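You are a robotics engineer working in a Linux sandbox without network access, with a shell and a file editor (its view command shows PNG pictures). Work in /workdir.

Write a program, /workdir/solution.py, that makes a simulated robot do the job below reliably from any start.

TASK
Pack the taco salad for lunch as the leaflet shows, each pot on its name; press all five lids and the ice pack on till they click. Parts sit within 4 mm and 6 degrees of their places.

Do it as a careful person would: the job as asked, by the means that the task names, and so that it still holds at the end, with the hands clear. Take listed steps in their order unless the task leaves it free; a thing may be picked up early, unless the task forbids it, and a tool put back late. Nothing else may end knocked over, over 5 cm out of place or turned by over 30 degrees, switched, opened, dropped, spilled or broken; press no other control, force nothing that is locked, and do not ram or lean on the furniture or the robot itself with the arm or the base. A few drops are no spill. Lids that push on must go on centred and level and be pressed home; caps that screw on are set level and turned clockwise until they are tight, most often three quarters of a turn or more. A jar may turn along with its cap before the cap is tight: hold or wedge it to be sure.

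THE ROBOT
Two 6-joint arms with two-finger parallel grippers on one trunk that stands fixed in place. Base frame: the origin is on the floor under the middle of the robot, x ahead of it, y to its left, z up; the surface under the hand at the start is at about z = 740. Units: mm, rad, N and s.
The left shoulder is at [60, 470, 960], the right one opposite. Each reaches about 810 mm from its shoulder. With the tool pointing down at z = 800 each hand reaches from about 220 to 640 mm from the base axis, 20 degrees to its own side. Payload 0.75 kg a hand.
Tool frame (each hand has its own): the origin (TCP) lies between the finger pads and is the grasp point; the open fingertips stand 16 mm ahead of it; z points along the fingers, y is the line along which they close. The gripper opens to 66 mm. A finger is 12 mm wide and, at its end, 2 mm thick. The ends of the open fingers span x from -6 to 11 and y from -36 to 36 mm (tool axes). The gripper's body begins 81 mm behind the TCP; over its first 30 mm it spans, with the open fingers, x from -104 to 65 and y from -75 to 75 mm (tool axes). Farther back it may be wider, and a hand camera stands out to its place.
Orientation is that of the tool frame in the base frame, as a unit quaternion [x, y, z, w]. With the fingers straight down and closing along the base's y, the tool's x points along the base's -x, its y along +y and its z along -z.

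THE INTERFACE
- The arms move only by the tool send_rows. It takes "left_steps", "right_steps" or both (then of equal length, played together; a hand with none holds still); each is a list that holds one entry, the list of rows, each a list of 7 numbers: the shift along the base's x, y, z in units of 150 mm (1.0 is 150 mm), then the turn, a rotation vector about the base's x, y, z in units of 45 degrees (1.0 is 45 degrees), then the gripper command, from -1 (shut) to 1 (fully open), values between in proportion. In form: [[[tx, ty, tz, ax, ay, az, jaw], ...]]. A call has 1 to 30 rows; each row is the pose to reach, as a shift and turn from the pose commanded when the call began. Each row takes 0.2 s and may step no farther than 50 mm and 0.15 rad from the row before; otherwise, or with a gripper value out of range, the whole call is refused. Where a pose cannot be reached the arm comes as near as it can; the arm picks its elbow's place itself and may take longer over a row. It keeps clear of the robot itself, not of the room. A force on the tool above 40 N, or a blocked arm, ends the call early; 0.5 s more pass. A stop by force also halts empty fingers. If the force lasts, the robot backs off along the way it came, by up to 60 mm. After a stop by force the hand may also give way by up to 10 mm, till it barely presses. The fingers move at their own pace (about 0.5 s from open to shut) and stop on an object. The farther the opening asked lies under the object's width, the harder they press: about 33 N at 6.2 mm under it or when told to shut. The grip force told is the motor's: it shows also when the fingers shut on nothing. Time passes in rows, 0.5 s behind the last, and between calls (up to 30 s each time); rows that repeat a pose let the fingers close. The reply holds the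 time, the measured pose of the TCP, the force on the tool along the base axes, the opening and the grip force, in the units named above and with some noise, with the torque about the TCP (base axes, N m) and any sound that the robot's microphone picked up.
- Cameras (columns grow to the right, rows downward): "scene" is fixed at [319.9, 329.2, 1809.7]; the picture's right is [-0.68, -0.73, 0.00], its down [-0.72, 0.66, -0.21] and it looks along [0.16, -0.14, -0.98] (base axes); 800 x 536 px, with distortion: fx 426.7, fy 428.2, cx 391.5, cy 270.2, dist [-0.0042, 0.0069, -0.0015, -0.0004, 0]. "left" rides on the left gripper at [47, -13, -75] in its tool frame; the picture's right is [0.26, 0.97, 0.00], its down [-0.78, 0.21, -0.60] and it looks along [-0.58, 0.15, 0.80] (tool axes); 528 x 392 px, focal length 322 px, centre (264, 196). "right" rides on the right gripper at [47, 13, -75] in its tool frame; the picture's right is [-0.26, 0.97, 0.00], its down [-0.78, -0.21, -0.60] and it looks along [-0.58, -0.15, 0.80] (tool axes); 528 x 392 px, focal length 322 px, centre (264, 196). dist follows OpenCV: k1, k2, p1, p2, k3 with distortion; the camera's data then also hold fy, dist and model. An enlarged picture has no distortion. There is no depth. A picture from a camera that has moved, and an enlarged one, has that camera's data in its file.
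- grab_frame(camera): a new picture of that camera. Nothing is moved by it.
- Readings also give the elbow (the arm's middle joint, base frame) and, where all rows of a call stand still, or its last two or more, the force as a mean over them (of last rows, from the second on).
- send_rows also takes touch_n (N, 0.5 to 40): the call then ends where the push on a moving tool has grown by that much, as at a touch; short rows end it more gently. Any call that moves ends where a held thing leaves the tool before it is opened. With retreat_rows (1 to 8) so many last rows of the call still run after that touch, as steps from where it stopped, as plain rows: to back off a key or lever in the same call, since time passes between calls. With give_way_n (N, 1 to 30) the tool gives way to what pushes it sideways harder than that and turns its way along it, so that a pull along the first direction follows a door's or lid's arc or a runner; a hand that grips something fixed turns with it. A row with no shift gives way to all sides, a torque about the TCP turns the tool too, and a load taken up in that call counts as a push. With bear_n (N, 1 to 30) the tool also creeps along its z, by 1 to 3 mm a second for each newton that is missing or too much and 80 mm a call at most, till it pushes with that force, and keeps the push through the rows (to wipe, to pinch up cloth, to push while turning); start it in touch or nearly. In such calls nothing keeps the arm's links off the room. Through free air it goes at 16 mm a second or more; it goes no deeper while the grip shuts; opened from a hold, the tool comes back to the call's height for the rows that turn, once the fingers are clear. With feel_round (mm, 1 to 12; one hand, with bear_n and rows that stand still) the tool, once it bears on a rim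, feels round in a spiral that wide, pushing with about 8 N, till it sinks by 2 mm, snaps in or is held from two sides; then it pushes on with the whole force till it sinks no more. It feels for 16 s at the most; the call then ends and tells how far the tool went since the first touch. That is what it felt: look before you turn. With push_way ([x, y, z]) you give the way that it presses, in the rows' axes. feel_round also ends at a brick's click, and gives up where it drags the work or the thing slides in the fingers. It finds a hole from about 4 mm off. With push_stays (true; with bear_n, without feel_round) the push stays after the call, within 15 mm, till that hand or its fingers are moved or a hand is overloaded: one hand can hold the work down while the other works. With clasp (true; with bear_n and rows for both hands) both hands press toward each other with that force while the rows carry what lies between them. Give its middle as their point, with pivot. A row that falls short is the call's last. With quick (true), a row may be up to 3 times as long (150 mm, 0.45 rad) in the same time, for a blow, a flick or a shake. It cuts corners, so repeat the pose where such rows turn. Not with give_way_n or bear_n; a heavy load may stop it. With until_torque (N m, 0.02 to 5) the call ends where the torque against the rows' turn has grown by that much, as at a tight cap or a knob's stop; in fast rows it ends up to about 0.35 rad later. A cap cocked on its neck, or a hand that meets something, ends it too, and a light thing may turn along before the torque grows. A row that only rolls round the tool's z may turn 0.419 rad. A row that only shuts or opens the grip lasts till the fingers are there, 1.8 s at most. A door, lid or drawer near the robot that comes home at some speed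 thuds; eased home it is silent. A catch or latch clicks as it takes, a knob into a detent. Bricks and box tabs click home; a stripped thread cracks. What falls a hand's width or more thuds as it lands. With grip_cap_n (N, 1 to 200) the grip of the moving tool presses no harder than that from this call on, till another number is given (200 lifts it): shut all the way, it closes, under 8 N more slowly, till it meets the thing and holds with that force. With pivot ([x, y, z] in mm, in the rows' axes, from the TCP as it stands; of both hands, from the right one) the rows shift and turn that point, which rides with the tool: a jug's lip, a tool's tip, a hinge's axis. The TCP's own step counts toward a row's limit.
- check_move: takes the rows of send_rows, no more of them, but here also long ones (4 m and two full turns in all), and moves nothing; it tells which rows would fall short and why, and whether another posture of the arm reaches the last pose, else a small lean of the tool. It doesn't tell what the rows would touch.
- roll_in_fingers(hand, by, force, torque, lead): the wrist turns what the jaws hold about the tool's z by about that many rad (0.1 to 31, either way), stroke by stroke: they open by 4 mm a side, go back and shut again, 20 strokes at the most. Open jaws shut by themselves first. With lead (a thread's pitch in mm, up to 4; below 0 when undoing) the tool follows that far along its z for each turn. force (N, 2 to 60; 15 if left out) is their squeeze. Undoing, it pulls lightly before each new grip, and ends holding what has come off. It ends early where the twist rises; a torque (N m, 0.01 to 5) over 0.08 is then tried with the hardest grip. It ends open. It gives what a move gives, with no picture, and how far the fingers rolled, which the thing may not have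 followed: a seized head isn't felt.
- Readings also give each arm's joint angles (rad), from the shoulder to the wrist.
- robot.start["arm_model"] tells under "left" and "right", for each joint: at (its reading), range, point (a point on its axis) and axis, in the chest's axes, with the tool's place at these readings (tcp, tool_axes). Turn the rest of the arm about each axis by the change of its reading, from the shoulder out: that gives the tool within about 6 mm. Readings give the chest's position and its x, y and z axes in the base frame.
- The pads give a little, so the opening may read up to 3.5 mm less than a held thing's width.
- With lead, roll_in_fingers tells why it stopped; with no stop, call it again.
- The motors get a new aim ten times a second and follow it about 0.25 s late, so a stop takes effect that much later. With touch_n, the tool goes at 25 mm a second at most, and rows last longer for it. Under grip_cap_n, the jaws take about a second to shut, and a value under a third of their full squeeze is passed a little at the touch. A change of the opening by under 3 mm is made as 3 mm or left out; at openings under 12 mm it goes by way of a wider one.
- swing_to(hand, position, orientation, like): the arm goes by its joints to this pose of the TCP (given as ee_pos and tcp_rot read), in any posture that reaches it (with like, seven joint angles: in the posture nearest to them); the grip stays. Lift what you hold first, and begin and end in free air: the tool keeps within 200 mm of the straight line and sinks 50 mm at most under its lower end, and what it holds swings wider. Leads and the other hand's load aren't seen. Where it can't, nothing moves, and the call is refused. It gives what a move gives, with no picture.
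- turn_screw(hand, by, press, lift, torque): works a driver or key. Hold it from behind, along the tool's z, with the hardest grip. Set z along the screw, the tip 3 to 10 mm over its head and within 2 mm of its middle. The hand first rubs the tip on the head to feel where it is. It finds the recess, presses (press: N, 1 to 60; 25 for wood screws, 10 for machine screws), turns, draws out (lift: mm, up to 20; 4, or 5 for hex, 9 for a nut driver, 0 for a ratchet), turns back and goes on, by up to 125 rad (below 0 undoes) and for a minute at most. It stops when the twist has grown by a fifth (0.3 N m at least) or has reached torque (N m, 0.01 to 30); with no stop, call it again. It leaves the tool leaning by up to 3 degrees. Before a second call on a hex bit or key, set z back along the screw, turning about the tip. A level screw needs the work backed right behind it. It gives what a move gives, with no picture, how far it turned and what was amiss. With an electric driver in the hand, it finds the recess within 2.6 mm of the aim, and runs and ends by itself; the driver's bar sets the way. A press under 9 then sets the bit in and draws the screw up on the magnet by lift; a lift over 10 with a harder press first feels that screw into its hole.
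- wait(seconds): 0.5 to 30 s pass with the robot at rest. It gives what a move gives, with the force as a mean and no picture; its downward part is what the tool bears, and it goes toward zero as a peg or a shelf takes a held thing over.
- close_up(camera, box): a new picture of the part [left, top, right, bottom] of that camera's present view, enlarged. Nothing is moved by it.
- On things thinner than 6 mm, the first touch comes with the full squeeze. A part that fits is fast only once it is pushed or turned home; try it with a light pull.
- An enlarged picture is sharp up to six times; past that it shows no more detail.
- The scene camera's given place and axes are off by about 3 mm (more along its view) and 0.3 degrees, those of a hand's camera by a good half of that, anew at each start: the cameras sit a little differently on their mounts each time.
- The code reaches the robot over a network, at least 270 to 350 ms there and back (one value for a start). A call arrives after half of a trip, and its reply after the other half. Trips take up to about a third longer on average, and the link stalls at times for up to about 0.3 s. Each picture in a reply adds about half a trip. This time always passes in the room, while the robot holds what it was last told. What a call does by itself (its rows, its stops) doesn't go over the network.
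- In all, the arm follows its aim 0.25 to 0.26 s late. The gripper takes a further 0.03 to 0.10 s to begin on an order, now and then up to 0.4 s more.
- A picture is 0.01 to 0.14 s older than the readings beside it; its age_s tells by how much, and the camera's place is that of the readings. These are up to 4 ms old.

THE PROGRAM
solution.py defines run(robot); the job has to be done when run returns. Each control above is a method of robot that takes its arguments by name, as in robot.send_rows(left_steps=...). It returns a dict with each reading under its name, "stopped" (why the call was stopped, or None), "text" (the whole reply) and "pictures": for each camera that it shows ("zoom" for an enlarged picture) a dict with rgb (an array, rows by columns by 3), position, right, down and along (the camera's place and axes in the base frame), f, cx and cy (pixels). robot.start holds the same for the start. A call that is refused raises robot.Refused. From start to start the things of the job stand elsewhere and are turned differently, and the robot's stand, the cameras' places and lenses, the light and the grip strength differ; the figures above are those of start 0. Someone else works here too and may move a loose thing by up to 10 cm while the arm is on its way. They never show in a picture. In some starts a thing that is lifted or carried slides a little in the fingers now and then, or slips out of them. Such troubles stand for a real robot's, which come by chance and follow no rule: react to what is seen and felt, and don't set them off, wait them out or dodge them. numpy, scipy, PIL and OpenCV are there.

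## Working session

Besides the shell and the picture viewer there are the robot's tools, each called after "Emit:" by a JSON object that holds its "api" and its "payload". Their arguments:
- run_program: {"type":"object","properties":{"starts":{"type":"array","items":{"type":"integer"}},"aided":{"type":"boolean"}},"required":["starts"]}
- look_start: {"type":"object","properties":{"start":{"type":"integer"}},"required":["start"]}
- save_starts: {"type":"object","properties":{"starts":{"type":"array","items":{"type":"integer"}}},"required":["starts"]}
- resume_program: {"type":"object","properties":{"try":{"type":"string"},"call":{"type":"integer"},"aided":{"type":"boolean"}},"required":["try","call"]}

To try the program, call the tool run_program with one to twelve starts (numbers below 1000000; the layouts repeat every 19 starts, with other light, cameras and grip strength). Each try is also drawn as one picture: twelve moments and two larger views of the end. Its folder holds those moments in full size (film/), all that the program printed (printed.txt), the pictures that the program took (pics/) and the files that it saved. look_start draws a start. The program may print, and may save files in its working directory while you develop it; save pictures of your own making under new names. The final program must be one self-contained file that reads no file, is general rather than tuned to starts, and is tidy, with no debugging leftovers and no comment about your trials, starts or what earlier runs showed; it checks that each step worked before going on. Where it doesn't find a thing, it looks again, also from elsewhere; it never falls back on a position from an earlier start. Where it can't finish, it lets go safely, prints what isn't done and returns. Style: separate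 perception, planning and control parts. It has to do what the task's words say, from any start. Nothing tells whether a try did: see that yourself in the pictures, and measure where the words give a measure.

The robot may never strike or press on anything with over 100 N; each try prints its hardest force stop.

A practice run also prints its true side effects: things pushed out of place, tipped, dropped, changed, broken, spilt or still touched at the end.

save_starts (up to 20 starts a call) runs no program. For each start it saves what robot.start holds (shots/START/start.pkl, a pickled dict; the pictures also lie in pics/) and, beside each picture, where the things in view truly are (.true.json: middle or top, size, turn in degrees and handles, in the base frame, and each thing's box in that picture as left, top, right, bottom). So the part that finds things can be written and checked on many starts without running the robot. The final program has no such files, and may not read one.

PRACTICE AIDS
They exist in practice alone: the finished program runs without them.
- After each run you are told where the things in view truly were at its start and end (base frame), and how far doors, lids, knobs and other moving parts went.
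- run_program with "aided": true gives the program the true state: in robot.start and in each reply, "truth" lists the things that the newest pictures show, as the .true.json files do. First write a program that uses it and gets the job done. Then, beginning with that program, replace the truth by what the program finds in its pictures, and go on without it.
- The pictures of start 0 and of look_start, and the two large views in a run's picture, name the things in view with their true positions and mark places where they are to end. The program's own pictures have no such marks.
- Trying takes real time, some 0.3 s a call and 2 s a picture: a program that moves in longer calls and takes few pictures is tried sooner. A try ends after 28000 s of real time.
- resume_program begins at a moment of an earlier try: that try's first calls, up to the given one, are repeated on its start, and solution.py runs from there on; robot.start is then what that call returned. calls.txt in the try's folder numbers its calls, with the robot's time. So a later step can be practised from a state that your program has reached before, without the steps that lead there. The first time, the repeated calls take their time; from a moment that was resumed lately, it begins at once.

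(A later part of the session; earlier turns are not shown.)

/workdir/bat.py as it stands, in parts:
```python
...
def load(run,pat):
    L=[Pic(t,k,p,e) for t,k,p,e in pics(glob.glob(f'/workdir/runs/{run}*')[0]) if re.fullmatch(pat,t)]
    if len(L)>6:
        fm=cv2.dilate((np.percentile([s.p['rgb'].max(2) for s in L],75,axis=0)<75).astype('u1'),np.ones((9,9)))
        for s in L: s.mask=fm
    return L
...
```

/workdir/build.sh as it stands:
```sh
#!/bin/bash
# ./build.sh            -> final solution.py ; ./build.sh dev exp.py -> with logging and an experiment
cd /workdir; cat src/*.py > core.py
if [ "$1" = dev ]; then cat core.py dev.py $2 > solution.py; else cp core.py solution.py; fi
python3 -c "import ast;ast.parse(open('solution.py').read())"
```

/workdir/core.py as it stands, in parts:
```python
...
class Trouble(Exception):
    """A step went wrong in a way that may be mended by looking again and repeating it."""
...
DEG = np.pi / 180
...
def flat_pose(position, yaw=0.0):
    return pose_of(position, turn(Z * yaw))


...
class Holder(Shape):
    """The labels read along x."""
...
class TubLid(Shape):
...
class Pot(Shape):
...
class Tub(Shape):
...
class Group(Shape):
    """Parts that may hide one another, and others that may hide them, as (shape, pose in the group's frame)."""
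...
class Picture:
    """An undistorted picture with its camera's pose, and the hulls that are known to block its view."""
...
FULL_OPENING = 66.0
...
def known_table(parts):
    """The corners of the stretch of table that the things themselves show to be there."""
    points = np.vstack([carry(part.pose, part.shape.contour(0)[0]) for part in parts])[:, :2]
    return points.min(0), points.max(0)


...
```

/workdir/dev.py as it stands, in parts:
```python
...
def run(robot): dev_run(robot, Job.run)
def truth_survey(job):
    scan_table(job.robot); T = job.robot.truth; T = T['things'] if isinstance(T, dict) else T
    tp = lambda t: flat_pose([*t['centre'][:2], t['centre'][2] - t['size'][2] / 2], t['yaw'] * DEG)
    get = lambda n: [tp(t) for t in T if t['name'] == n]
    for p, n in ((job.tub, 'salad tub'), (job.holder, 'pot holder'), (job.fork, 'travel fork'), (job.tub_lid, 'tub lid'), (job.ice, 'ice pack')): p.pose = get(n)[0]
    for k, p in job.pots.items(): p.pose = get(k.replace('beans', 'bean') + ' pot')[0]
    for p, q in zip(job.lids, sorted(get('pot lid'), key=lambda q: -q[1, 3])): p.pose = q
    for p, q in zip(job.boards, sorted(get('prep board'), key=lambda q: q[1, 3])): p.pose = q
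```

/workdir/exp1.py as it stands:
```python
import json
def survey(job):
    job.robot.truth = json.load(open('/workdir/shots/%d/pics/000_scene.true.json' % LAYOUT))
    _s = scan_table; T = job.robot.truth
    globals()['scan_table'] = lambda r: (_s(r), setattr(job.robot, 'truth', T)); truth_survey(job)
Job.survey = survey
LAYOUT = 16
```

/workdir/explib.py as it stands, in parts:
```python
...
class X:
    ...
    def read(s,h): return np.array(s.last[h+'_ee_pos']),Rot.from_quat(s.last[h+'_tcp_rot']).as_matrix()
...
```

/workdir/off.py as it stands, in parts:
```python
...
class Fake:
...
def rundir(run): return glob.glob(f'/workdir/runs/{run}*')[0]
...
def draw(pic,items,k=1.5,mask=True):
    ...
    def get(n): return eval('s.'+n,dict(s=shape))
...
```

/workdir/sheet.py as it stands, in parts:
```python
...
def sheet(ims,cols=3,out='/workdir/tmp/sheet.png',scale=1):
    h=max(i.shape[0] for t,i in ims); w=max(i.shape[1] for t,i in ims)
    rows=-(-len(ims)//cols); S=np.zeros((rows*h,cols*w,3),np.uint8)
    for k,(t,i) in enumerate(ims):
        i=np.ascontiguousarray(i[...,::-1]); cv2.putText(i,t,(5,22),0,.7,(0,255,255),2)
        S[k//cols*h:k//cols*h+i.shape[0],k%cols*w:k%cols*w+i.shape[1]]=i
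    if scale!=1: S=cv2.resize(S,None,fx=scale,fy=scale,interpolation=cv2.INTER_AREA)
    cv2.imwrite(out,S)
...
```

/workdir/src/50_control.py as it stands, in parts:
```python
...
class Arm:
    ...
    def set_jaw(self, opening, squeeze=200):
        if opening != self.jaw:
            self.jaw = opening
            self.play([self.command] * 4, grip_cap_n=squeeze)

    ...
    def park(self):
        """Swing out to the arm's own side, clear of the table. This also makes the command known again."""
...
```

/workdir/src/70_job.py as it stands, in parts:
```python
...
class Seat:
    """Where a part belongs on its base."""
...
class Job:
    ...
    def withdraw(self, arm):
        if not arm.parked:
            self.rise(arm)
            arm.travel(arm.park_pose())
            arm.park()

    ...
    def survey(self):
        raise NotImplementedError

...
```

```bash
cd /workdir && cat src/60_planning.py
```

```text
# =====================================================================================================
# Planning: how to hold each part, which arm carries it, and where there is room
# =====================================================================================================

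LEANS = np.array([0, 6, 12, 18, 24, 30, 36, 42]) * DEG
EASY_REACH = 575.0          # from the shoulder to the wrist
HAND_LENGTH = 200.0         # from the wrist to the TCP
RELAY_COST = 6.0


def lean_cost(lean):
    return (lean / (22 * DEG)) ** 2 + (lean / (28 * DEG)) ** 6


@dataclass
class Handle:
    """A place where the fingers can take a part, in the part's frame."""
    point: tuple            # the fingers' middle line passes through it
    low: float              # the height of the fingertips
    width: float
    opening: float          # of the fingers as they come and go
    squeeze: float
    headings: tuple = (0.0,)
    most_lean: float = 37 * DEG
    cost: float = 0.0

    def grips(self):
        for lean, heading in itertools.product(LEANS[LEANS <= self.most_lean], self.headings):
            rotation = hand_rotation(heading, lean)
            tip = self.point + rotation[:, 2] * (self.point[2] - self.low - 5 * np.sin(lean)) / np.cos(lean)
            yield Grip(self, pose_of(tip - rotation @ FINGER_END, rotation), self.cost + lean_cost(lean))


@dataclass
class Grip:
    handle: Handle
    hand: np.ndarray        # the hand's pose in the part's frame
    cost: float

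    def turned(self, yaw):
        return replace(self, hand=flat_pose([0, 0, 0], yaw) @ self.hand)


SIDEWAYS = (np.pi / 2, -np.pi / 2)
HANDLES = {
    Holder: [Handle((0, 0, 26), 4.5, 11.4, 28, 200, most_lean=19 * DEG),
             Handle((-22, 0, 26), 20.5, 6, 22, 200, SIDEWAYS, cost=1)],
    Pot: [Handle((0, 0, 34), 26, 46, 58, 14)],
    PotLid: [Handle((0, 0, 7), 2, 53.3, 64, 20)],
    Fork: [Handle((-8, 0, 7), 1.5, 11, 24, 20, (0, np.pi))],
    IcePack: [Handle((0, 0, 15), 9, 46, 60, 200)],
    TubLid: [Handle((0, 0, 17), 12.5, 53.3, 66, 200),
             Handle((-35, 0, 17), 12.5, 53.3, 66, 200, cost=2)]
    + [Handle((-57, y, 17), 12.5, 3, 24, 200, SIDEWAYS, 43 * DEG, cost=4 + abs(y) / 5) for y in (0, -12, 12)],
    Tub: [Handle((x, -79, 82), 72, 2, 24, 200, (0, np.pi), cost=abs(x) / 40) for x in (-60, -30, 0, 30, 60)]
    + [Handle((-99, y, 82), 72, 2, 24, 200, SIDEWAYS, cost=abs(y) / 40) for y in (-45, 0, 45)],
}


@dataclass
class Carry:
    """An arm takes a part with a grip and sets it down, turned by so much from the pose asked for."""
    arm: Arm
    grip: Grip
    turn: float
    cost: float


def hand_points(opening):
    """Points on the outside of the hand, in the tool frame."""
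    blade = [[3.5 + x * (6 + 0.19 * up), opening / 2 + y * (2 + 0.41 * up), 16 - up]
             for up in np.arange(0, 45, 2.0) for x in (-1, 0, 1) for y in (0, 1)]
    carriage = list(itertools.product(np.linspace(-21, 21, 4), opening / 2 + np.linspace(10, 42, 5), [-34]))
    camera = list(itertools.product([30, 50, 68], np.linspace(0, 35, 3), [-66]))
    body = list(itertools.product(np.linspace(-104, 65, 9), np.linspace(0, 75, 4), [-81]))
    points = np.array(blade + carriage + camera + body)
    return np.vstack([points, points * [1, -1, 1]])


def clearance(hand, opening, obstacles):
    points = carry(hand, hand_points(opening))
    near = [part for part in obstacles if apart(part.pose, hand) < 150 + np.hypot(*part.shape.half)]
    return min([points[:, 2].min() - TABLE] + [part.distance(points).min() for part in near])


def pose_cost(arm, hand, opening, obstacles):
    """How awkward and how cramped it is for the hand to come down to this pose."""
    if np.linalg.norm(hand[:3, 3] - HAND_LENGTH * hand[:3, 2] - arm.chain.shoulder) > 630:
        return np.inf
    strain = arm.strain(raised(hand, 45))
    if strain == np.inf or arm.strain(hand) == np.inf:
        return np.inf
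    room = clearance(hand, opening, obstacles)
    return strain + max(6 - room, 0) ** 2 / 12 + 5 * max(-room, 0) if room > -3 else np.inf


def easiest_turn(arm, pose, grip, turns, obstacles):
    return min((pose_cost(arm, pose @ grip.turned(yaw).hand, grip.handle.opening, obstacles), yaw) for yaw in turns)


class CarryPlanner:
    """Plans carries of one part among these obstacles."""

    def __init__(self, shape, obstacles):
        self.shape, self.obstacles = shape, obstacles
        self.grips = sorted((grip for handle in HANDLES[type(shape)] for grip in handle.grips()), key=lambda grip: grip.cost)
        self.known = {}

    def end(self, arm, pose, grip):
        key = arm.side, pose.tobytes(), id(grip)
            self.known[key] = easiest_turn(arm, pose, grip, self.shape.turns, self.obstacles)

    def plan(self, arms, source, target, limit=np.inf):
        """The easiest way for one of these arms to take the part from the source to the target, or None."""
        best = None
        for grip, arm in itertools.product(self.grips, arms):
            if grip.cost >= limit:
                break
            taking, first = self.end(arm, source, grip)
            if grip.cost + taking < limit:
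                setting, second = self.end(arm, target, grip)
                if grip.cost + taking + setting < limit:
                    limit = grip.cost + taking + setting
                    best = Carry(arm, grip.turned(first), second - first, limit)
        return best

    def plan_relay(self, arms, source, target, bounds, limit):
        """A stop on the way, from which the part can be taken with a better grip or by the other arm.
        Returns the first carry and the stop, or None."""
        round_part = len(self.shape.turns) > 2
        giver = min(arms, key=lambda arm: np.linalg.norm(arm.chain.shoulder - source[:3, 3]))
        options = []
        for yaw in [0.0] if round_part else np.arange(0, 2 * np.pi / len(self.shape.turns), 15 * DEG):
            places = resting_places(self.shape, yaw, self.obstacles, bounds)
            for taker in arms:
                costs = (reach_cost(giver, places) + reach_cost(taker, places, None if round_part else yaw)
                         + reach_cost(taker, target[:2, 3]) + np.linalg.norm(places - target[:3, 3], axis=1) / 400)
                options += [(costs[k], taker, flat_pose(places[k], yaw)) for k in np.argsort(costs)[:40:5]]
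        best, tried = None, 0
        for _, taker, stop in sorted(options, key=lambda option: option[0]):
            second = self.plan([taker], stop, target, limit)
            first = second and self.plan([giver], source, stop, limit - second.cost)
            if first:
                best, limit = (first, stop), first.cost + second.cost
            tried += best is not None
            if tried > (5 if round_part else 25):
                break
        return best


def plan_poke(arms, point, obstacles):
    """The arm, and the hand's pose, to touch this point from above with the shut fingertips."""
    options = []
    for grip in Handle(Z, 0, 0, 0, 0).grips():
        for arm in arms:
            cost, yaw = easiest_turn(arm, pose_of(point), grip, Pot.turns, obstacles)
            options.append((cost + grip.cost, arm, pose_of(point) @ grip.turned(yaw).hand))
    cost, arm, hand = min(options, key=lambda option: option[0])
    if cost == np.inf:
        raise Trouble('no hand can get at the place to press')
    return arm, hand


def footprint_room(shape, places, yaw, obstacles):
    """For each place, the least gap between the part's outline and these things, seen from above."""
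    edge = carry(flat_pose([0, 0, 0], yaw), np.vstack([shape.contour(0, spacing=12)[0], shape.contour(0, min(shape.half) / 2, 25)[0]]))
    room = np.full(len(places), np.inf)
    for other in obstacles:
        local = carry(inverse(levelled(other.pose)), np.c_[places, np.zeros(len(places))][:, None] + edge) * [1, 1, 0]
        room = np.minimum(room, box_distance(local, other.shape.half, other.shape.corner, 1e3).min(1))
    return room


def known_table(parts):
    """The corners of the stretch of table that the things themselves show to be there."""
    points = np.vstack([carry(part.pose, part.shape.contour(0)[0]) for part in parts])[:, :2]
    return points.min(0), points.max(0)


def places_on_table(shape, yaw, bounds, spacing):
    extent = np.abs(turn(Z * yaw)[:2, :2]) @ shape.half
    return np.array(list(itertools.product(*(np.arange(low, high, spacing) for low, high in zip(bounds[0] + extent, bounds[1] - extent)))))


def reach_cost(arm, places, heading=None):
    """A quick guess at the cost of the lean that it takes to reach these places: along this line, or any."""
    ways = places[..., :2] - arm.chain.shoulder[:2]
    distance = np.linalg.norm(ways, axis=-1)
    along = distance if heading is None else np.abs(ways @ [np.cos(heading), np.sin(heading)])
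    spare = EASY_REACH ** 2 - distance ** 2 + along ** 2
    shift = along - np.sign(spare) * np.sqrt(np.abs(spare))
    return lean_cost(np.clip(shift, 0, None) / HAND_LENGTH * 1.05) + (np.maximum(distance - 500, 0) / 100) ** 2


def plan_tub_place(arms, tub, obstacles, bounds):
    """Where to draw the tub so that the left arm, and if it can be the right one too, works in it at ease."""
    def awkwardness(places, yaw):
        wells = places[:, None] + Holder.wells @ turn(Z * yaw)[:2, :2].T
        left, right = (np.c_[reach_cost(arm, wells), np.tile(reach_cost(arm, places, yaw), (3, 1)).T] for arm in arms)
        return left[:, :5].sum(1) + np.minimum(right, left + RELAY_COST + 3).sum(1)

    here, heading = tub.pose[:2, 3], yaw_of(tub.pose)
    margin = min(14, footprint_room(tub.shape, here[None], heading, obstacles)[0] - 0.5)
    best, least = None, awkwardness(here[None], heading)[0] - 3
    for swivel in np.arange(-48, 49, 12) * DEG:
        places = places_on_table(tub.shape, heading + swivel, bounds, 12)
        places = places[np.linalg.norm(places - here, axis=1) < 260]
        room = footprint_room(tub.shape, places, heading + swivel, obstacles)
        for share in np.linspace(0.1, 0.9, 7):
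            way = footprint_room(tub.shape, here + share * (places - here), heading + share * swivel, obstacles)
            room = np.where(way < margin, -1, room)
        costs = (awkwardness(places, heading + swivel) + np.linalg.norm(places - here, axis=1) / 200 + abs(swivel) * 3
                 + (np.maximum(30 - room, 0) / 15) ** 2 + np.where(room < 14, np.inf, 0))
        if len(costs) and costs.min() < least:
            best, least = flat_pose([*places[np.argmin(costs)], tub.pose[2, 3]], heading + swivel), costs.min()
    return best


def resting_places(shape, yaw, obstacles, bounds):
    """Free places, with their height, where the part would lie flat on the table or on a board."""
    boards = [other for other in obstacles if isinstance(other.shape, Board)]
    places = places_on_table(shape, yaw, bounds, max(shape.half[0] / 7, 7))
    found = [np.c_[places, np.full(len(places), TABLE)][footprint_room(shape, places, yaw, boards) > 5]]
    edge = carry(flat_pose([0, 0, 0], yaw), shape.contour(0, spacing=8)[0])
    extents = edge @ outline(1, 1, 1, 0, spacing=0.5)[1].T
    for board in boards:
        grid = itertools.product(*(np.arange(-half, half, max(shape.half[0] / 7, 7)) for half in board.shape.half), [0])
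        places = carry(flat_pose([*board.pose[:2, 3], TABLE], yaw_of(board.pose)), list(grid))
        borne = board.distance(places[:, None] + edge) < -3
        steady = np.where(borne[..., None], extents, -np.inf).max(1).min(1) > 0.7 * min(shape.half)
        found.append(places[steady & (borne.all(1) | isinstance(shape, TubLid))] + Z * Board.height)
    places = np.vstack(found)
    return places[footprint_room(shape, places[:, :2], yaw, [other for other in obstacles if other not in boards]) > 12]
```

```bash
cd /workdir && cat src/70_job.py
```

```text
# =====================================================================================================
# The job
# =====================================================================================================

PRESS_FORCES = (6, 11, 16, 21, 26, 30)


@dataclass
class Seat:
    """Where a part belongs on its base."""
    part: Part
    base: Part
    offset: tuple           # in the base's frame
    entry: float            # how far above its seat the part first meets the base
    landmark: Part          # what is measured to find the seat
    snaps: bool = False
    hidden: bool = False    # whether the part in the hand hides the landmark

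    @property
    def pose(self):
        return self.base.pose @ pose_of(self.offset)


class Job:
    def __init__(self, robot):
        self.robot = robot
        self.arms = [Arm(robot, side) for side in ('left', 'right')]
        self.tub, self.holder = Part('tub', Tub()), Part('holder', Holder())
        self.pots = {name: Part(f'{name} pot', Pot()) for name in ('mince', 'beans', 'tomato', 'cheese')}
        self.lids = [Part('pot lid', PotLid()) for _ in self.pots]
        self.fork, self.tub_lid, self.ice = Part('fork', Fork()), Part('tub lid', TubLid()), Part('ice pack', IcePack())
        self.boards = [Part('grey board', Board((145.0, 85.0))), Part('wooden board', Board((110.0, 80.0)))]
        self.bounds = None

    @property
    def parts(self):
        """All that lies on the table at a known place."""
        parts = [self.tub, self.holder, *self.pots.values(), *self.lids, self.fork, self.tub_lid, self.ice, *self.boards]
        return [part for part in parts if part.local is not None and all(part is not arm.load for arm in self.arms)]

    def others(self, part):
        return [other for other in self.parts if not other.rides_on(part)]

    # ---- getting about

    def headroom(self, arm, hand):
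        """How far the hand, with its load, is above the height at which it may travel."""
        tops = [part.pose[2, 3] + part.shape.height for part in self.parts]
        points = [carry(hand, hand_points(arm.opening))] + ([] if arm.load is None else arm.load.shape.hulls(hand @ arm.held))
        return np.vstack(points)[:, 2].min() - max(tops + [TABLE + Tub.height]) - 25

    def aloft(self, arm, hand):
        return arm.within_reach(raised(hand, max(-self.headroom(arm, hand), 0)))

    def rise(self, arm):
        height = -self.headroom(arm, arm.pose)
        if height > 8:
            if height > 45:
                arm.line(arm.within_reach(raised(arm.pose, 40)), free=False)
            arm.line(self.aloft(arm, arm.pose), pace=20)

    def withdraw(self, arm):
        if not arm.parked:
            self.rise(arm)
            arm.travel(arm.park_pose())
            arm.park()

    def fly(self, arm, goal):
        """Go up, over and down to the goal, with the other arm out of the way."""
        for other in self.arms:
            if other is not arm:
                self.withdraw(other)
        self.rise(arm)
        over = self.aloft(arm, goal)
        arm.travel(over)
        if np.linalg.norm(over[:3, 3] - goal[:3, 3]) > 3:
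            arm.line(goal)

    def vantage(self, arm, hand, back=25.0, distance=60.0):
        """A pose from which the camera sees what the hand will meet at this one."""
        pose = hand @ pose_of([back, 0, -distance])
        pose = pose @ pose_of([0, 0, -max(-self.headroom(arm, pose), 0) / -hand[2, 2]])
        return arm.within_reach(pose)

    # ---- looking

    def survey(self):
        raise NotImplementedError

    def calibrate(self, arm, part):
        """Look at a large flat part from several sides to learn how the camera and the hand truly stand."""
        bearing = np.arctan2(*(part.pose[:3, 3] - arm.chain.shoulder)[1::-1])
        mounted, views = False, 0
        for swivel in np.array([0, 55, -55, 25, -25]) * DEG:
            hand = pose_of(part.pose[:3, 3], hand_rotation(bearing + swivel, 0)) @ pose_of([70, 0, -160])
            self.fly(arm, arm.within_reach(self.aloft(arm, raised(hand, 10))))
            mounted = mounted or calibrate_mount(arm)
            views += calibrate_readings(arm, part)
            if mounted and views >= 3:
                return
        raise Trouble(f'the {arm.side} camera does not see the {part.name}')

    def look(self, arm, part, doubt, loose=False):
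        if not measure(arm, arm.photograph(), part, self.parts, doubt, loose):
            raise Trouble(f'the {part.name} is not where it was')

    def look_from_above(self, arm, part, hand, loose=False):
        back = 20 + 0.45 * part.shape.half[0]
        self.fly(arm, self.vantage(arm, hand, back, 2 * back))
        self.look(arm, part, ROUGH, loose)

    # ---- handling

    def grasp(self, arm, part, grip):
        """Look once more from close by, go down and close the fingers on the part."""
        handle, height = grip.handle, 15
        while clearance(raised(part.pose @ grip.hand, height), FULL_OPENING, self.parts) < 7:
            height += 3
        self.descend(arm, raised(part.pose @ grip.hand, height))
        measure(arm, arm.photograph(), part, self.parts, FAIR, loose=True) or self.look(arm, part, ROUGH, loose=True)
        arm.set_jaw(handle.opening)
        goal = part.pose @ grip.hand
        arm.settle(raised(goal, height - 3), 1.2)
        if arm.lower(goal, 10) > 3.5:
            raise Trouble(f'the fingers came down on something by the {part.name}')
        arm.settle(goal, 1.5, tries=1)
        arm.set_jaw(0, handle.squeeze)
        if not -4.5 < arm.opening - handle.width < 3:
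            raise Trouble(f'the fingers missed the {part.name}')

    def descend(self, arm, goal):
        """From a vantage, move across till over the goal and then down to it."""
        above = arm.within_reach(raised(goal, max(-self.headroom(arm, goal) - 12, 0)))
        arm.line(above)
        if np.linalg.norm(above[:3, 3] - goal[:3, 3]) > 1:
            arm.line(goal)

    def lift(self, arm, part):
        arm.load, arm.held = part, inverse(arm.pose) @ part.pose
        part.rest_on(None)
        arm.line(raised(arm.pose, 25), pace=8)
        self.check_load(arm, arm.photograph())

    def check_load(self, arm, picture):
        if not measure_load(arm, picture):
            raise Trouble(f'the {arm.load.name} is not seen in the hand')

    def release(self, arm, handle, base=None):
        part = arm.load
        if part is not None:
            part.pose = arm.pose @ arm.held
            part.rest_on(base)
        arm.load = arm.held = None
        arm.set_jaw(handle.opening)
        self.rise(arm)
        arm.set_jaw(FULL_OPENING)

    def draw_tub_near(self):
        """Pinch the tub's wall and slide it to where the arms can work in it."""
        tub, arm = self.tub, self.arms[0]
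        for _ in range(3):
            place = plan_tub_place(self.arms, tub, self.others(tub), self.bounds)
            plan = place is not None and CarryPlanner(tub.shape, self.others(tub)).plan([arm], tub.pose, place)
            if not plan:
                return
            self.look_from_above(arm, tub, raised(pose_of(tub.pose[:3, 3], (tub.pose @ plan.grip.hand)[:3, :3]), Tub.height))
            self.grasp(arm, tub, plan.grip)
            grip = inverse(tub.pose) @ arm.pose
            arm.line(pose_of(np.r_[place[:2, 3], tub.pose[2, 3]], turn(Z * (yaw_of(place) - yaw_of(tub.pose))) @ tub.pose[:3, :3]) @ grip, pace=8, free=False)
            tub.pose = place
            self.release(arm, plan.grip.handle)
            self.look_from_above(arm, tub, raised(pose_of(tub.pose[:3, 3], arm.pose[:3, :3]), Tub.height))

    def choose(self, seat):
        """The next carry toward the seat, and the place where it ends if that is only a stop on the way."""
        part = seat.part
        planner = CarryPlanner(part.shape, self.others(part))
        direct = planner.plan(self.arms, part.pose, seat.pose)
        limit = direct.cost - RELAY_COST if direct else np.inf
        relay = limit > 2 and planner.plan_relay(self.arms, part.pose, seat.pose, self.bounds, limit)
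        if relay:
            return relay
        if direct is None:
            raise Trouble(f'there is no way to carry the {part.name}')
        return direct, None

    def bring(self, seat):
        """Carry the part to its seat, by way of a stop on the table if need be."""
        part = seat.part
        for _ in range(6):
            plan, stop = self.choose(seat)
            arm, planned = plan.arm, part.pose
            if seat.hidden and stop is None:
                self.look_from_above(arm, seat.landmark, raised(seat.pose @ plan.grip.turned(plan.turn).hand, seat.entry))
            self.look_from_above(arm, part, part.pose @ plan.grip.hand, loose=True)
            if apart(part.pose, planned) > 12 or angle_between(part.pose[:3, 2], planned[:3, 2]) > 4 * DEG:
                continue
            self.grasp(arm, part, plan.grip)
            self.lift(arm, part)
            if stop is None:
                return self.fit(plan, seat)
            self.set_down(plan, stop)
        raise Trouble(f'the {part.name} does not get any nearer')

    def set_down(self, plan, place):
        arm = plan.arm
        place = place @ flat_pose([0, 0, 0], plan.turn)
        self.fly(arm, raised(place @ inverse(arm.held), 15))
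        self.check_load(arm, arm.photograph())
        arm.lower(raised(place @ inverse(arm.held), -3))
        self.release(arm, plan.grip.handle)

    def fit(self, plan, seat):
        """Set the part in the hand into its seat."""
        arm, part = plan.arm, seat.part

        def goal(height):
            return raised(seat.pose @ flat_pose([0, 0, 0], plan.turn) @ inverse(arm.held), height)

        def look(doubt):
            picture = arm.photograph()
            self.check_load(arm, picture)
            return seat.hidden or measure(arm, picture, seat.landmark, self.parts, doubt)

        self.fly(arm, self.aloft(arm, goal(seat.entry + 10)) if seat.hidden else self.vantage(arm, goal(0), 45))
        if not look(ROUGH):
            raise Trouble(f'the {seat.landmark.name} is not where it was')
        self.descend(arm, goal(seat.entry + 7))
        look(FINE)
        arm.settle(goal(seat.entry + 3), 0.5, arm.held[:3, 3])
        left = arm.lower(goal(-self.deeper)) - self.deeper
        print('LEFT', part.name, round(left, 2))
        arm.photograph()
        if seat.snaps:
            self.press(arm, goal(0))
        self.release(arm, plan.grip.handle, seat.base)
        self.look_from_above(arm, seat.landmark, arm.pose)
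        picture = arm.photograph()
        measure(arm, picture, part, self.parts, FAIR, loose=True)
        print('SEAT', part.name, fmt(step_between(seat.pose @ flat_pose([0, 0, 0], plan.turn), part.pose)))

    def press(self, arm, over):
        clicks = arm.clicks
        for force in PRESS_FORCES:
            arm.push(over, force)
            if arm.clicks > clicks:
                break
        arm.push(over, 1)
        return arm.clicks > clicks

    deeper = 8

    def run(self):
        for arm in self.arms:
            arm.park()
        self.survey()
        self.bounds = known_table(self.parts)
        self.calibrate(self.arms[1], self.tub_lid)
        self.calibrate(self.arms[0], self.holder)
        self.draw_tub_near()
        tub, holder = self.tub, self.holder
        self.bring(Seat(holder, tub, (0, 0, Tub.ledge), Tub.height - Tub.ledge, tub, hidden=True))
        for pot, well in zip(self.pots.values(), Holder.wells):
            self.bring(Seat(pot, holder, (*well, Holder.label_z), Holder.ring_top - Holder.label_z, holder))
        for pot, lid in zip(self.pots.values(), self.lids):
            self.bring(Seat(lid, pot, (0, 0, Pot.height - 9), 9, holder, snaps=True))
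        self.bring(Seat(self.fork, holder, (0, 0, Holder.cradle_floor), 16, holder))
        self.bring(Seat(self.tub_lid, tub, (0, 0, Tub.height - 9), 9, tub, snaps=True, hidden=True))
        self.bring(Seat(self.ice, self.tub_lid, (0, 0, TubLid.height), 10, self.tub_lid, snaps=True))
        for arm in self.arms:
            self.withdraw(arm)


def run(robot):
    Job(robot).run()
```

```bash
cd /workdir && ./build.sh dev exp1.py && cat off.py sheet.py && cat shots/16/pics/000_scene.true.json | head -c 3000
```

```text
"offline use of core.py on logged pictures"
import pickle,glob,re,json,time,sys
from core import *
from sheet import sheet
np.set_printoptions(suppress=True,linewidth=200,precision=2,sign=' ')
class Fake:
    def __init__(s,start): s.start=start
def rundir(run): return glob.glob(f'/workdir/runs/{run}*')[0]
def loadrun(run):
    d=pickle.load(open(rundir(run)+'/log.pkl','rb')); rb=Fake(d['start'])
    return d,{h:Arm(rb,h) for h in('left','right')}
def shots(d,pat):
    return [(e['tag'],k,p,e['state']) for e in d['log'] for k,p in e['r'].get('pictures',{}).items() if re.fullmatch(pat,e['tag'])]
def handpic(arm,shot,state):
    arm.take(state); pic=Picture(shot,arm.pose@arm.mount)
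    pic.blocked=pic.mask_of([carry(arm.pose,h) for h in finger_hulls(arm.opening)],1.0); return pic
def truths(layout): return json.load(open(f'/workdir/shots/{layout}/pics/000_scene.true.json'))['things']
def tpose(t): return flat_pose([*t['centre'][:2],t['foot_top_z'][0]],t['yaw']*DEG)
def truth(layout,name): return [tpose(t) for t in truths(layout) if t['name']==name]
def draw(pic,items,k=1.5,mask=True):
    im=cv2.resize(pic.rgb,None,fx=k,fy=k,interpolation=cv2.INTER_CUBIC)
    if mask:
        cs,_=cv2.findContours(cv2.resize(pic.blocked,None,fx=k,fy=k,interpolation=cv2.INTER_NEAREST),cv2.RETR_LIST,cv2.CHAIN_APPROX_NONE); cv2.drawContours(im,cs,-1,(0,255,0),1)
    for shape,pose in items:
        for e in shape.edges(carry(inverse(pose),pic.pose[:3,3])):
            for u in pic.project(carry(pose,e.points)):
                u=((u+.5)*k-.5).round().astype(int)
                if 0<=u[0]<im.shape[1]-1 and 0<=u[1]<im.shape[0]-1: im[u[1]:u[1]+2,u[0]:u[0]+2]=(255,0,255)
    return im
def fmt(step): return np.r_[step[:3],step[3:]/DEG]
from scipy.optimize import least_squares
def tune(shape,names,views,rounds=3,common=None):
    """views: [pic,pose,spread,hulls]; names: attr or attr[i]. common: spread of a step shared by all views"""
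    def get(n): return eval('s.'+n,dict(s=shape))
    def put(n,v):
        if '[' in n: a,i=n[:-1].split('['); t=list(getattr(shape,a)); t[int(i)]=v; setattr(shape,a,tuple(t))
        else: setattr(shape,n,v)
    for rd in range(rounds):
        H=np.eye(len(names))*.3; g=np.zeros(len(names)); rs=[]
        for pic,T,S,hulls in views:
            f=fit_pose(pic,shape,T,S,hulls)
            if f.support<.5 or f.sought<25: continue
            mask=pic.mask_of(hulls,1.5); offs=np.arange(-3,3.1,.25); resp,sl=edge_responses(pic,shape,f.pose,mask,offs)
            k=resp.argmax(1); r=offs[k]; w=(resp.max(1)>.7)/(1+(r/1.)**2)**2; rs.append(abs(r[w>0]))
            eye=carry(inverse(f.pose),pic.pose[:3,3]); pts=lambda:np.vstack([e.points for e in shape.edges(eye)])
            P0=pts(); W=carry(f.pose,P0); seen=pic.shows(pic.project(W),mask)&((W-pic.pose[:3,3])@pic.pose[:3,2]>20); J=[]
            for n in names:
                v=get(n); put(n,v+1e-5); P1=pts(); put(n,v)
                J.append((((P1-P0)/1e-5@f.pose[:3,:3].T)[seen]*sl[:,:3]).sum(1) if P1.shape==P0.shape else 0*r)
            J=np.array(J).T; K=np.linalg.inv(S); A=sl.T@(sl*w[:,None])+K; B=J.T@(sl*w[:,None]); gp=sl.T@(w*r)+K@step_between(f.pose,T)
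            H+=J.T@(J*w[:,None])-B@np.linalg.solve(A,B.T); g+=J.T@(w*r)-B@np.linalg.solve(A,gp)
        dx=np.linalg.solve(H,g)
        for n,e in zip(names,dx): put(n,get(n)+e)
        print({n:round(float(get(n)),2) for n in names},len(rs),'mean px',np.concatenate(rs).mean().round(3))
    print('sd',np.sqrt(np.diag(np.linalg.inv(H))))
import sys,pickle,cv2,numpy as np,glob,re
def lastrun(): return sorted(glob.glob('/workdir/runs/*'))[-1]
def pics(run):
    d=pickle.load(open(run+'/log.pkl','rb'))
    return [(e['tag'],k,p,e) for e in d['log'] for k,p in e['r'].get('pictures',{}).items()]
def sheet(ims,cols=3,out='/workdir/tmp/sheet.png',scale=1):
    h=max(i.shape[0] for t,i in ims); w=max(i.shape[1] for t,i in ims)
    rows=-(-len(ims)//cols); S=np.zeros((rows*h,cols*w,3),np.uint8)
    for k,(t,i) in enumerate(ims):
        i=np.ascontiguousarray(i[...,::-1]); cv2.putText(i,t,(5,22),0,.7,(0,255,255),2)
        S[k//cols*h:k//cols*h+i.shape[0],k%cols*w:k%cols*w+i.shape[1]]=i
    if scale!=1: S=cv2.resize(S,None,fx=scale,fy=scale,interpolation=cv2.INTER_AREA)
    cv2.imwrite(out,S)
if __name__=='__main__':
    run=lastrun() if sys.argv[1]=='-' else glob.glob(f'/workdir/runs/{sys.argv[1]}*')[0]
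    ims=[(t,p['rgb']) for t,k,p,e in pics(run) if re.fullmatch(sys.argv[2],t)]
    sheet(ims,int(sys.argv[3]) if len(sys.argv)>3 else 3,scale=float(sys.argv[4]) if len(sys.argv)>4 else 1)
{"time_s": 0.0, "things": [{"name": "salad tub", "centre": [470.0, 52.0, 785.0], "size": [200.0, 160.0, 90.0], "yaw": -89.0, "tilt": 0, "foot_top_z": [740.0, 830.0], "box": [287, 155, 398, 254]}, {"name": "pot holder", "centre": [554.0, 283.0, 759.0], "size": [191.0, 151.0, 38.0], "yaw": -88.0, "tilt": 0, "foot_top_z": [740.0, 778.0], "box": [194, 186, 292, 278]}, {"name": "mince pot", "centre": [273.0, 201.0, 766.0], "size": [46.0, 46.0, 42.0], "yaw": 22.0, "tilt": 18, "foot_top_z": [738.0, 795.0]}, {"name": "bean pot", "centre": [281.0, 337.0, 768.0], "size": [46.0, 46.0, 42.0], "yaw": -16.0, "tilt": 0, "foot_top_z": [747.0, 789.0], "box": [262, 336, 284, 357]}, {"name": "tomato pot", "centre": [354.0, 331.0, 768.0], "size": [46.0, 46.0, 42.0], "yaw": -69.0, "tilt": 0, "foot_top_z": [747.0, 789.0], "box": [250, 306, 274, 326]}, {"name": "cheese pot", "centre": [421.0, 216.0, 768.0], "size": [46.0, 46.0, 42.0], "yaw": -130.0, "tilt": 0, "foot_top_z": [747.0, 789.0], "box": [281, 254, 304, 277]}, {"name": "travel fork", "centre": [312.0, -163.0, 752.0], "size": [136.0, 22.0, 11.0], "yaw": -87.0, "tilt": 0, "foot_top_z": [747.0, 758.0], "box": [433, 209, 485, 245]}, {"name": "pot lid", "centre": [395.0, -116.0, 753.0], "size": [54.0, 54.0, 12.0], "yaw": -87.0, "tilt": 0, "foot_top_z": [747.0, 759.0], "box": [412, 196, 435, 219]}, {"name": "pot lid", "centre": [399.0, -188.0, 753.0], "size": [54.0, 54.0, 12.0], "yaw": -87.0, "tilt": 0, "foot_top_z": [747.0, 759.0], "box": [438, 179, 461, 203]}, {"name": "pot lid", "centre": [403.0, -260.0, 753.0], "size": [54.0, 54.0, 12.0], "yaw": -87.0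, "tilt": 0, "foot_top_z": [747.0, 759.0], "box": [463, 163, 486, 186]}, {"name": "pot lid", "centre": [416.0, -335.0, 753.0], "size": [54.0, 54.0, 12.0], "yaw": -66.0, "tilt": 0, "foot_top_z": [747.0, 759.0], "box": [488, 146, 510, 167]}, {"name": "tub lid", "centre": [562.0, -204.0, 751.0], "size": [208.0, 168.0, 23.0], "yaw": -93.0, "tilt": 0, "foot_top_z": [740.0, 763.0], "box": [368, 83, 467, 179]}, {"name": "ice pack", "centre": [321.0, -309.0, 758.0], "size": [110.0, 46.0, 23.0], "yaw": -87.0, "tilt": 0, "foot_top_z": [747.0, 770.0], "box": [486, 173, 535, 214]}, {"name": "prep board", "centre": [356.0, -227.0, 743.0], "size": [290.0, 170.0, 7.0], "yaw": -87.0, "tilt": 0, "foot_top_z": [740.0, 747.0], "box": [403, 146, 540, 260]}, {"name": "prep board", "centre": [360.0, 300.0, 743.0], "size": [220.0, 160.0, 7.0], "yaw": -90.0, "tilt": 0, "foot_top_z": [740.0, 747.0], "box": [220, 257, 314, 359]}]}
```

Emit:
{"api": "run_program", "payload": {"starts": [16]}}

```text
start 16: the program ran to its end; ended at 73 s after 37 calls; force stops 0; side effects: none; picture: runs/009_start16/film.png
truly, at the start (base frame, mm): salad tub middle [470.0, 52.0, 785.0], turned -89.0 degrees; pot holder middle [554.0, 283.0, 759.0], turned -88.0 degrees; mince pot middle [273.0, 201.0, 766.0], turned 22.0 degrees; bean pot middle [281.0, 337.0, 768.0], turned -16.0 degrees; tomato pot middle [354.0, 331.0, 768.0], turned -69.0 degrees; cheese pot middle [421.0, 216.0, 768.0], turned -130.0 degrees; travel fork middle [312.0, -163.0, 752.0], turned -87.0 degrees; pot lid middle [395.0, -116.0, 753.0], turned -87.0 degrees; pot lid middle [399.0, -188.0, 753.0], turned -87.0 degrees; pot lid middle [403.0, -260.0, 753.0], turned -87.0 degrees; pot lid middle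 [416.0, -335.0, 753.0], turned -66.0 degrees; tub lid middle [562.0, -204.0, 751.0], turned -93.0 degrees; ice pack middle [321.0, -309.0, 758.0], turned -87.0 degrees; prep board middle [356.0, -227.0, 743.0], turned -87.0 degrees; prep board middle [360.0, 300.0, 743.0], turned -90.0 degrees
truly, at the end (base frame, mm): salad tub middle [382.0, 48.0, 785.0], turned -88.0 degrees; pot holder middle [554.0, 283.0, 759.0], turned -88.0 degrees; mince pot middle [273.0, 201.0, 766.0], turned 22.0 degrees; tomato pot middle [354.0, 331.0, 768.0], turned -69.0 degrees; cheese pot middle [421.0, 216.0, 768.0], turned -130.0 degrees; travel fork middle [312.0, -163.0, 752.0], turned -87.0 degrees; pot lid middle [395.0, -116.0, 753.0], turned -87.0 degrees; pot lid middle [399.0, -188.0, 753.0], turned -87.0 degrees; pot lid middle [403.0, -260.0, 753.0], turned -87.0 degrees; pot lid middle [416.0, -335.0, 753.0], turned -66.0 degrees; tub lid middle [562.0, -204.0, 751.0], turned -93.0 degrees; ice pack middle [321.0, -309.0, 758.0], turned -87.0 degrees; prep board middle [360.0, 300.0, 743.0], turned -90.0 degrees; prep board middle [356.0, -227.0, 743.0], turned -87.0 degrees; lunch leaflet middle [770.0, 57.0, 873.0], turned -91.0 degrees
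   #14 fit Fingers 57/67 [ 3.07  0.58 -0.52  0.11  0.02  0.01]
   #15 fit TubLid 205/211 [ -1.82 -15.42  -2.35  -3.92   1.39   0.62]
   #15 fit TubLid 205/211 [ -1.82 -15.42  -2.35  -3.92   1.39   0.62]
   #17 fit TubLid 127/139 [ 1.03  0.54  1.01 -0.03 -0.01  0.01]
   #17 fit TubLid 127/139 [ 1.03  0.54  1.01 -0.03 -0.01  0.01]
   #20 fit TubLid 192/195 [ 1.51 -1.36  0.46 -0.07 -0.15  0.06]
   #20 fit TubLid 192/195 [ 1.51 -1.36  0.46 -0.07 -0.15  0.06]
   #25 fit Fingers 53/66 [ 1.28 -1.58 -1.61 -0.07 -0.08  0.07]
   #26 fit Holder 241/244 [ 6.53 -2.81  1.99  1.55 -2.62 -4.53]
   #26 fit Holder 171/242 [ 6.47 -2.82  1.99  1.58 -2.62 -4.51]
   #28 fit Holder 202/203 [-0.37 -1.82 -0.28 -0.03  0.02 -0.07]
   #28 fit Holder 139/196 [ 5.62 -1.62 -0.2  -0.03 -0.04 -0.08]
   #31 fit Holder 226/228 [-0.85 -0.01  0.53  0.06  0.08 -0.1 ]
   #31 fit Holder 157/231 [ 5.17  0.12  0.42  0.06  0.06 -0.11]
#31 TUB [470.0 52.0 740.0 yaw -89.0 tilt 0.0] -> [331.8 37.9 740.0 yaw -89.0 tilt 0.0]
   #33 fit Tub 92/100 [-0.5  -4.07 -0.99  0.02  0.06 -0.01]
   #36 fit Tub 21/43 [ 3.8   0.71 -0.41 -0.01  0.02  1.89]
   #36 fit Tub 27/64 [ 4.39  1.85 -5.84 -1.04  3.65  3.31]
   #37 fit Tub 24/42 [10.66  2.72 -0.05 -0.01 -0.    3.23]
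   #37 fit Tub 37/69 [ 4.48  2.42 -0.51  4.56  4.11  3.37]
Traceback (most recent call last):
  File "solution.py", line 1616, in dev_run
    try: body(job)
         ~~~~^^^^^
  File "solution.py", line 1540, in run
    self.draw_tub_near()
    ~~~~~~~~~~~~~~~~~~^^
  File "solution.py", line 1447, in draw_tub_near
    self.grasp(arm, tub, plan.grip)
    ~~~~~~~~~~^^^^^^^^^^^^^^^^^^^^^
  File "solution.py", line 1400, in grasp
    measure(arm, arm.photograph(), part, self.parts, FAIR, loose=True) or self.look(arm, part, ROUGH, loose=True)
                                                                          ~~~~~~~~~^^^^^^^^^^^^^^^^^^^^^^^^^^^^^^
  File "solution.py", line 1385, in look
    raise Trouble(f'the {part.name} is not where it was')
<run_path>.Trouble: the tub is not where it was
calls 37 sim 71.8 real 80
left friction [[ 0.97 18.34  4.6  -1.18  1.25  4.11]
 [ 2.8  10.54  2.55  2.14  1.95  2.17]]
right friction [[-1.37  2.82  4.94 -1.11 -2.38 -1.89]
 [ 3.03  8.06  2.55  1.97  2.01  1.75]]
```

View /workdir/runs/009_start16/film.png

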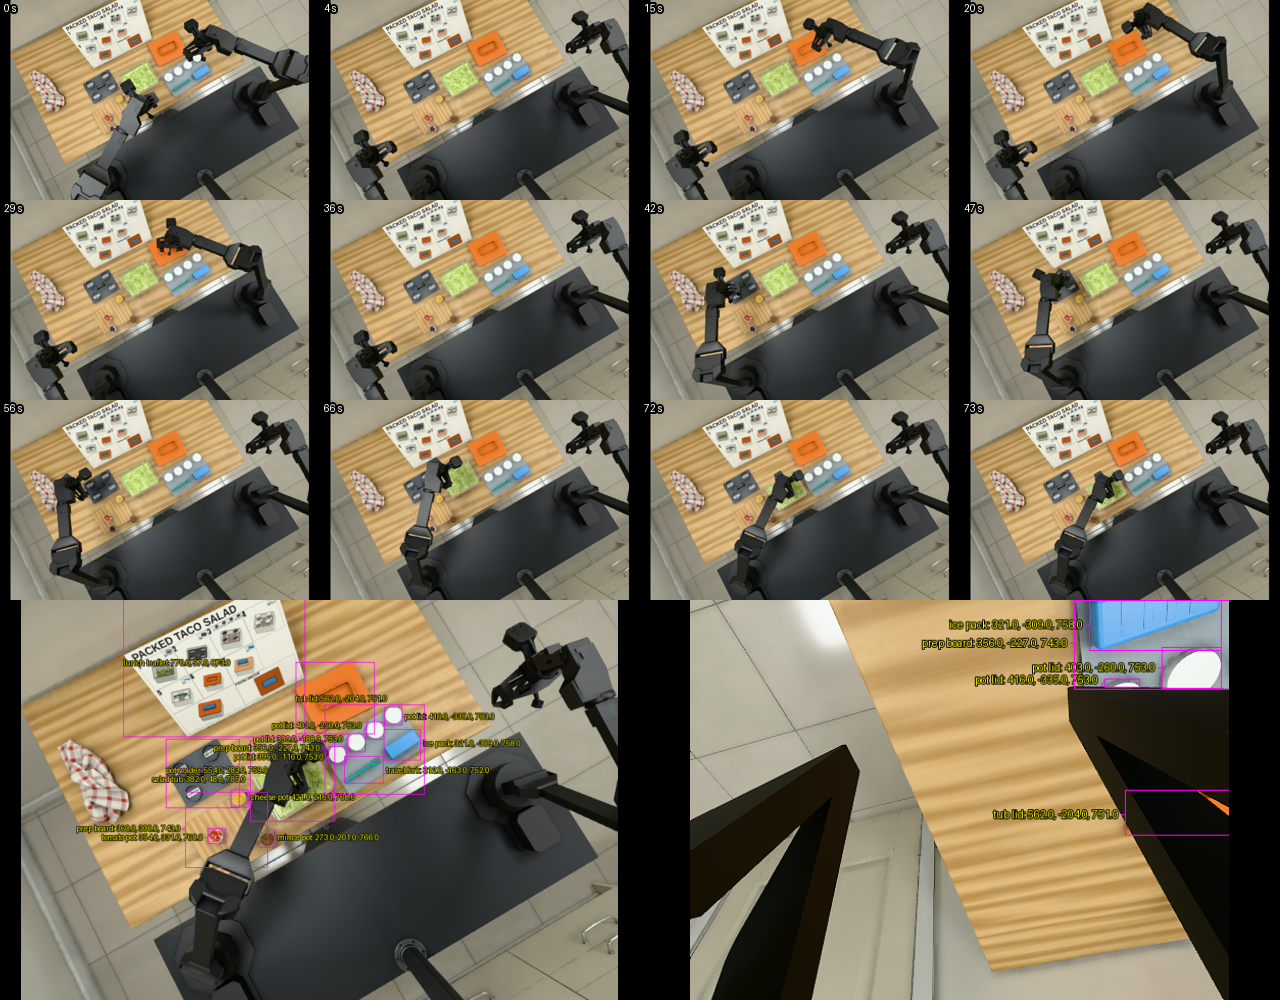

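```bash
cd /workdir && ls runs/009_start16 runs/009_start16/film runs/009_start16/pics | head -80; cat runs/009_start16/calls.txt | cut -c1-200 | tail -20
```

```text
runs/009_start16:
calls.txt
film
film.png
log.pkl
pics
printed.txt
scan0012.pkl
solution.py

runs/009_start16/film:
00_0s.png
01_4s.png
02_15s.png
03_20s.png
04_29s.png
05_36s.png
06_42s.png
07_47s.png
08_56s.png
09_66s.png
10_72s.png
11_73s.png

runs/009_start16/pics:
000_left.json
000_left.png
000_right.json
000_right.png
000_scene.json
000_scene.png
003_scene.json
003_scene.png
004_zoom.json
004_zoom.png
005_zoom.json
005_zoom.png
006_zoom.json
006_zoom.png
007_zoom.json
007_zoom.png
008_zoom.json
008_zoom.png
009_zoom.json
009_zoom.png
010_zoom.json
010_zoom.png
011_zoom.json
011_zoom.png
012_zoom.json
012_zoom.png
015_right.json
015_right.png
016_right.json
016_right.png
019_right.json
019_right.png
023_right.json
023_right.png
030_left.json
030_left.png
031_left.json
031_left.png
034_left.json
034_left.png
038_left.json
038_left.png
041_left.json
041_left.png
045_left.json
045_left.png
046_left.json
046_left.png
18 24.9 s send_rows
19 28.9 s send_rows
20 29.1 s grab_frame
21 32.8 s send_rows
22 36.0 s send_rows
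23 37.1 s swing_to
24 41.9 s send_rows
25 42.1 s grab_frame
26 42.6 s grab_frame
27 47.5 s send_rows
28 47.7 s grab_frame
29 52.2 s send_rows
30 56.2 s send_rows
31 56.5 s grab_frame
32 65.8 s send_rows
33 66.0 s grab_frame
34 69.8 s send_rows
35 71.8 s send_rows
36 72.1 s grab_frame
37 72.6 s grab_frame
```

```bash
cd /workdir && cat > v.py <<'EOF'
"view logged hand pictures with fit overlays: ./r v.py RUN n1 n2 ... [cols=3] [k=1]"
from off import *
import core
def unplain(p):
    if p[0]=='Group': return Group([(unplain(s),q) for s,q in p[1]],[(unplain(s),q) for s,q in p[2]])
    s=object.__new__(getattr(core,p[0])); s.__dict__.update(p[1]); return s
def loadlog(run): return pickle.load(open(rundir(run)+'/log.pkl','rb'))
def getpic(d,n):
    e=d['pics'][n]; p=Picture(dict(rgb=cv2.imdecode(e['jpg'],1),f=e['f'],cx=e['c'][0]+.5,cy=e['c'][1]+.5),e['pose']); p.blocked=cv2.imdecode(e['blocked'],0); return p
def fits(d,n): return [dict(name=f[1],shape=unplain(pickle.loads(f[2])),guess=f[3],spread=f[4],hulls=f[5],pose=f[6],found=f[7],sought=f[8]) for f in d['fits'] if f[0]==n]
if __name__=='__main__':
    o=dict(a.split('=') for a in sys.argv[2:] if '=' in a); d=loadlog(sys.argv[1]); ims=[]
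    for n in [int(a) for a in sys.argv[2:] if '=' not in a]:
        p=getpic(d,n); F=fits(d,n); last={f['name']:f for f in sorted(F,key=lambda f:f['found']/max(f['sought'],1))}
        ims.append((str(n),draw(p,[] if o.get('raw') else [(f['shape'],f[o.get('w','pose')]) for f in last.values()],float(o.get('k',1)),mask=not o.get('raw'))))
    sheet(ims,int(o.get('cols',3)))
EOF
./r v.py 009 33 36 37
```

```text
(no output)
```

View /workdir/tmp/sheet.png

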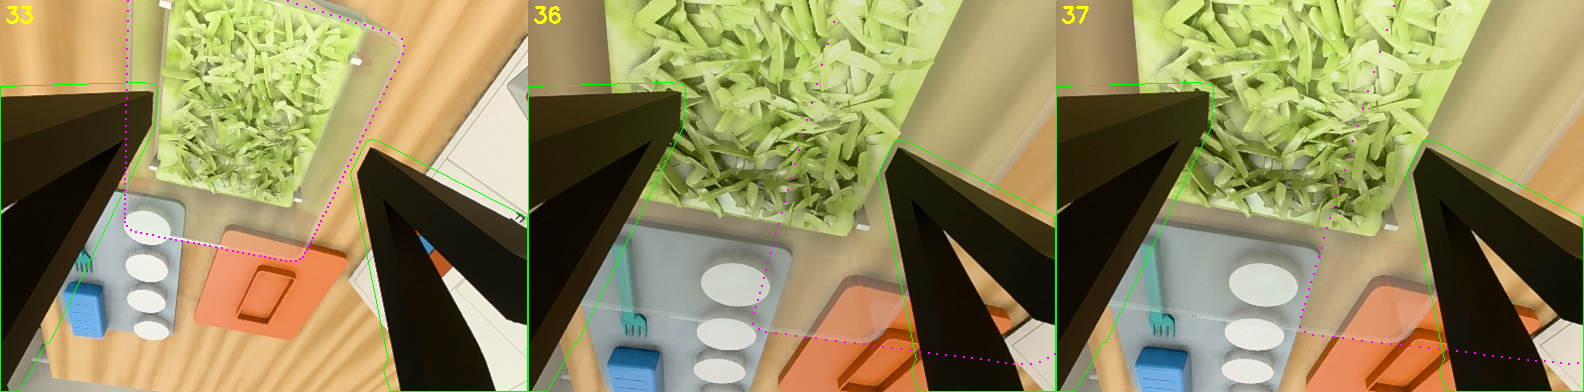

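```bash
cd /workdir
python3 - <<'EOF'
s=open('src/70_job.py').read()
old=s[s.index("    def run(self):\n        for arm"):s.index("def run(robot)")]
new='''    def seats(self):
        tub, holder = self.tub, self.holder
        return [Seat(holder, tub, (0, 0, Tub.ledge), Tub.height - Tub.ledge, tub, hidden=True),
                *(Seat(pot, holder, (*well, Holder.label_z), Holder.ring_top - Holder.label_z, holder)
                  for pot, well in zip(self.pots.values(), Holder.wells)),
                *(Seat(lid, pot, (0, 0, Pot.height - 9), 9, holder, snaps=True) for pot, lid in zip(self.pots.values(), self.lids)),
                Seat(self.fork, holder, (0, 0, Holder.cradle_floor), 16, holder),
                Seat(self.tub_lid, tub, (0, 0, Tub.height - 9), 9, tub, snaps=True, hidden=True),
                Seat(self.ice, self.tub_lid, (0, 0, TubLid.height), 10, self.tub_lid, snaps=True)]

    def attempt(self, action, *arguments):
        for _ in range(3):
            try:
                return action(*arguments)
            except Trouble as trouble:
                print(trouble)
                if any(arm.load for arm in self.arms):
                    raise
                for arm in self.arms:
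                    arm.set_jaw(FULL_OPENING)
                    self.withdraw(arm)
                self.survey()
        raise Trouble('no')

    def run(self):
        for arm in self.arms:
            arm.park()
        self.survey()
        self.bounds = known_table(self.parts)
        self.attempt(self.calibrate, self.arms[1], self.tub_lid)
        self.attempt(self.calibrate, self.arms[0], self.holder)
        self.attempt(self.draw_tub_near)
        for seat in self.seats():
            self.attempt(self.bring, seat)
        for arm in self.arms:
            self.withdraw(arm)


'''
s=s.replace(old,new)
open('src/70_job.py','w').write(s)
d=open('dev.py').read()
old=d[d.index("def truth_survey"):]
new='''def true_things(job):
    job.robot.grab_frame(camera='scene'); T = job.robot.truth; return T['things'] if isinstance(T, dict) else T
def tp(t): return flat_pose([*t['centre'][:2], t['centre'][2] - t['size'][2] / 2], t['yaw'] * DEG)
def truth_survey(job):
    T = true_things(job); get = lambda n: [tp(t) for t in T if t['name'] == n]
    named = [(job.tub, 'salad tub'), (job.holder, 'pot holder'), (job.fork, 'travel fork'), (job.tub_lid, 'tub lid'), (job.ice, 'ice pack')] + [(p, k.replace('beans', 'bean') + ' pot') for k, p in job.pots.items()]
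    for p, n in named:
        if p.base is None and get(n): p.pose = get(n)[0]
    for p, q in zip([l for l in job.lids if l.base is None], sorted([q for q in get('pot lid') if q[2, 3] < 765], key=lambda q: -q[1, 3])): p.pose = q
    for p, q in zip(job.boards, sorted(get('prep board'), key=lambda q: q[1, 3])): p.pose = q
'''
open('dev.py','w').write(d.replace(old,new))
open('exp1.py','w').write('Job.survey = truth_survey\n')
EOF
./build.sh dev exp1.py
```

```text
(no output)
```

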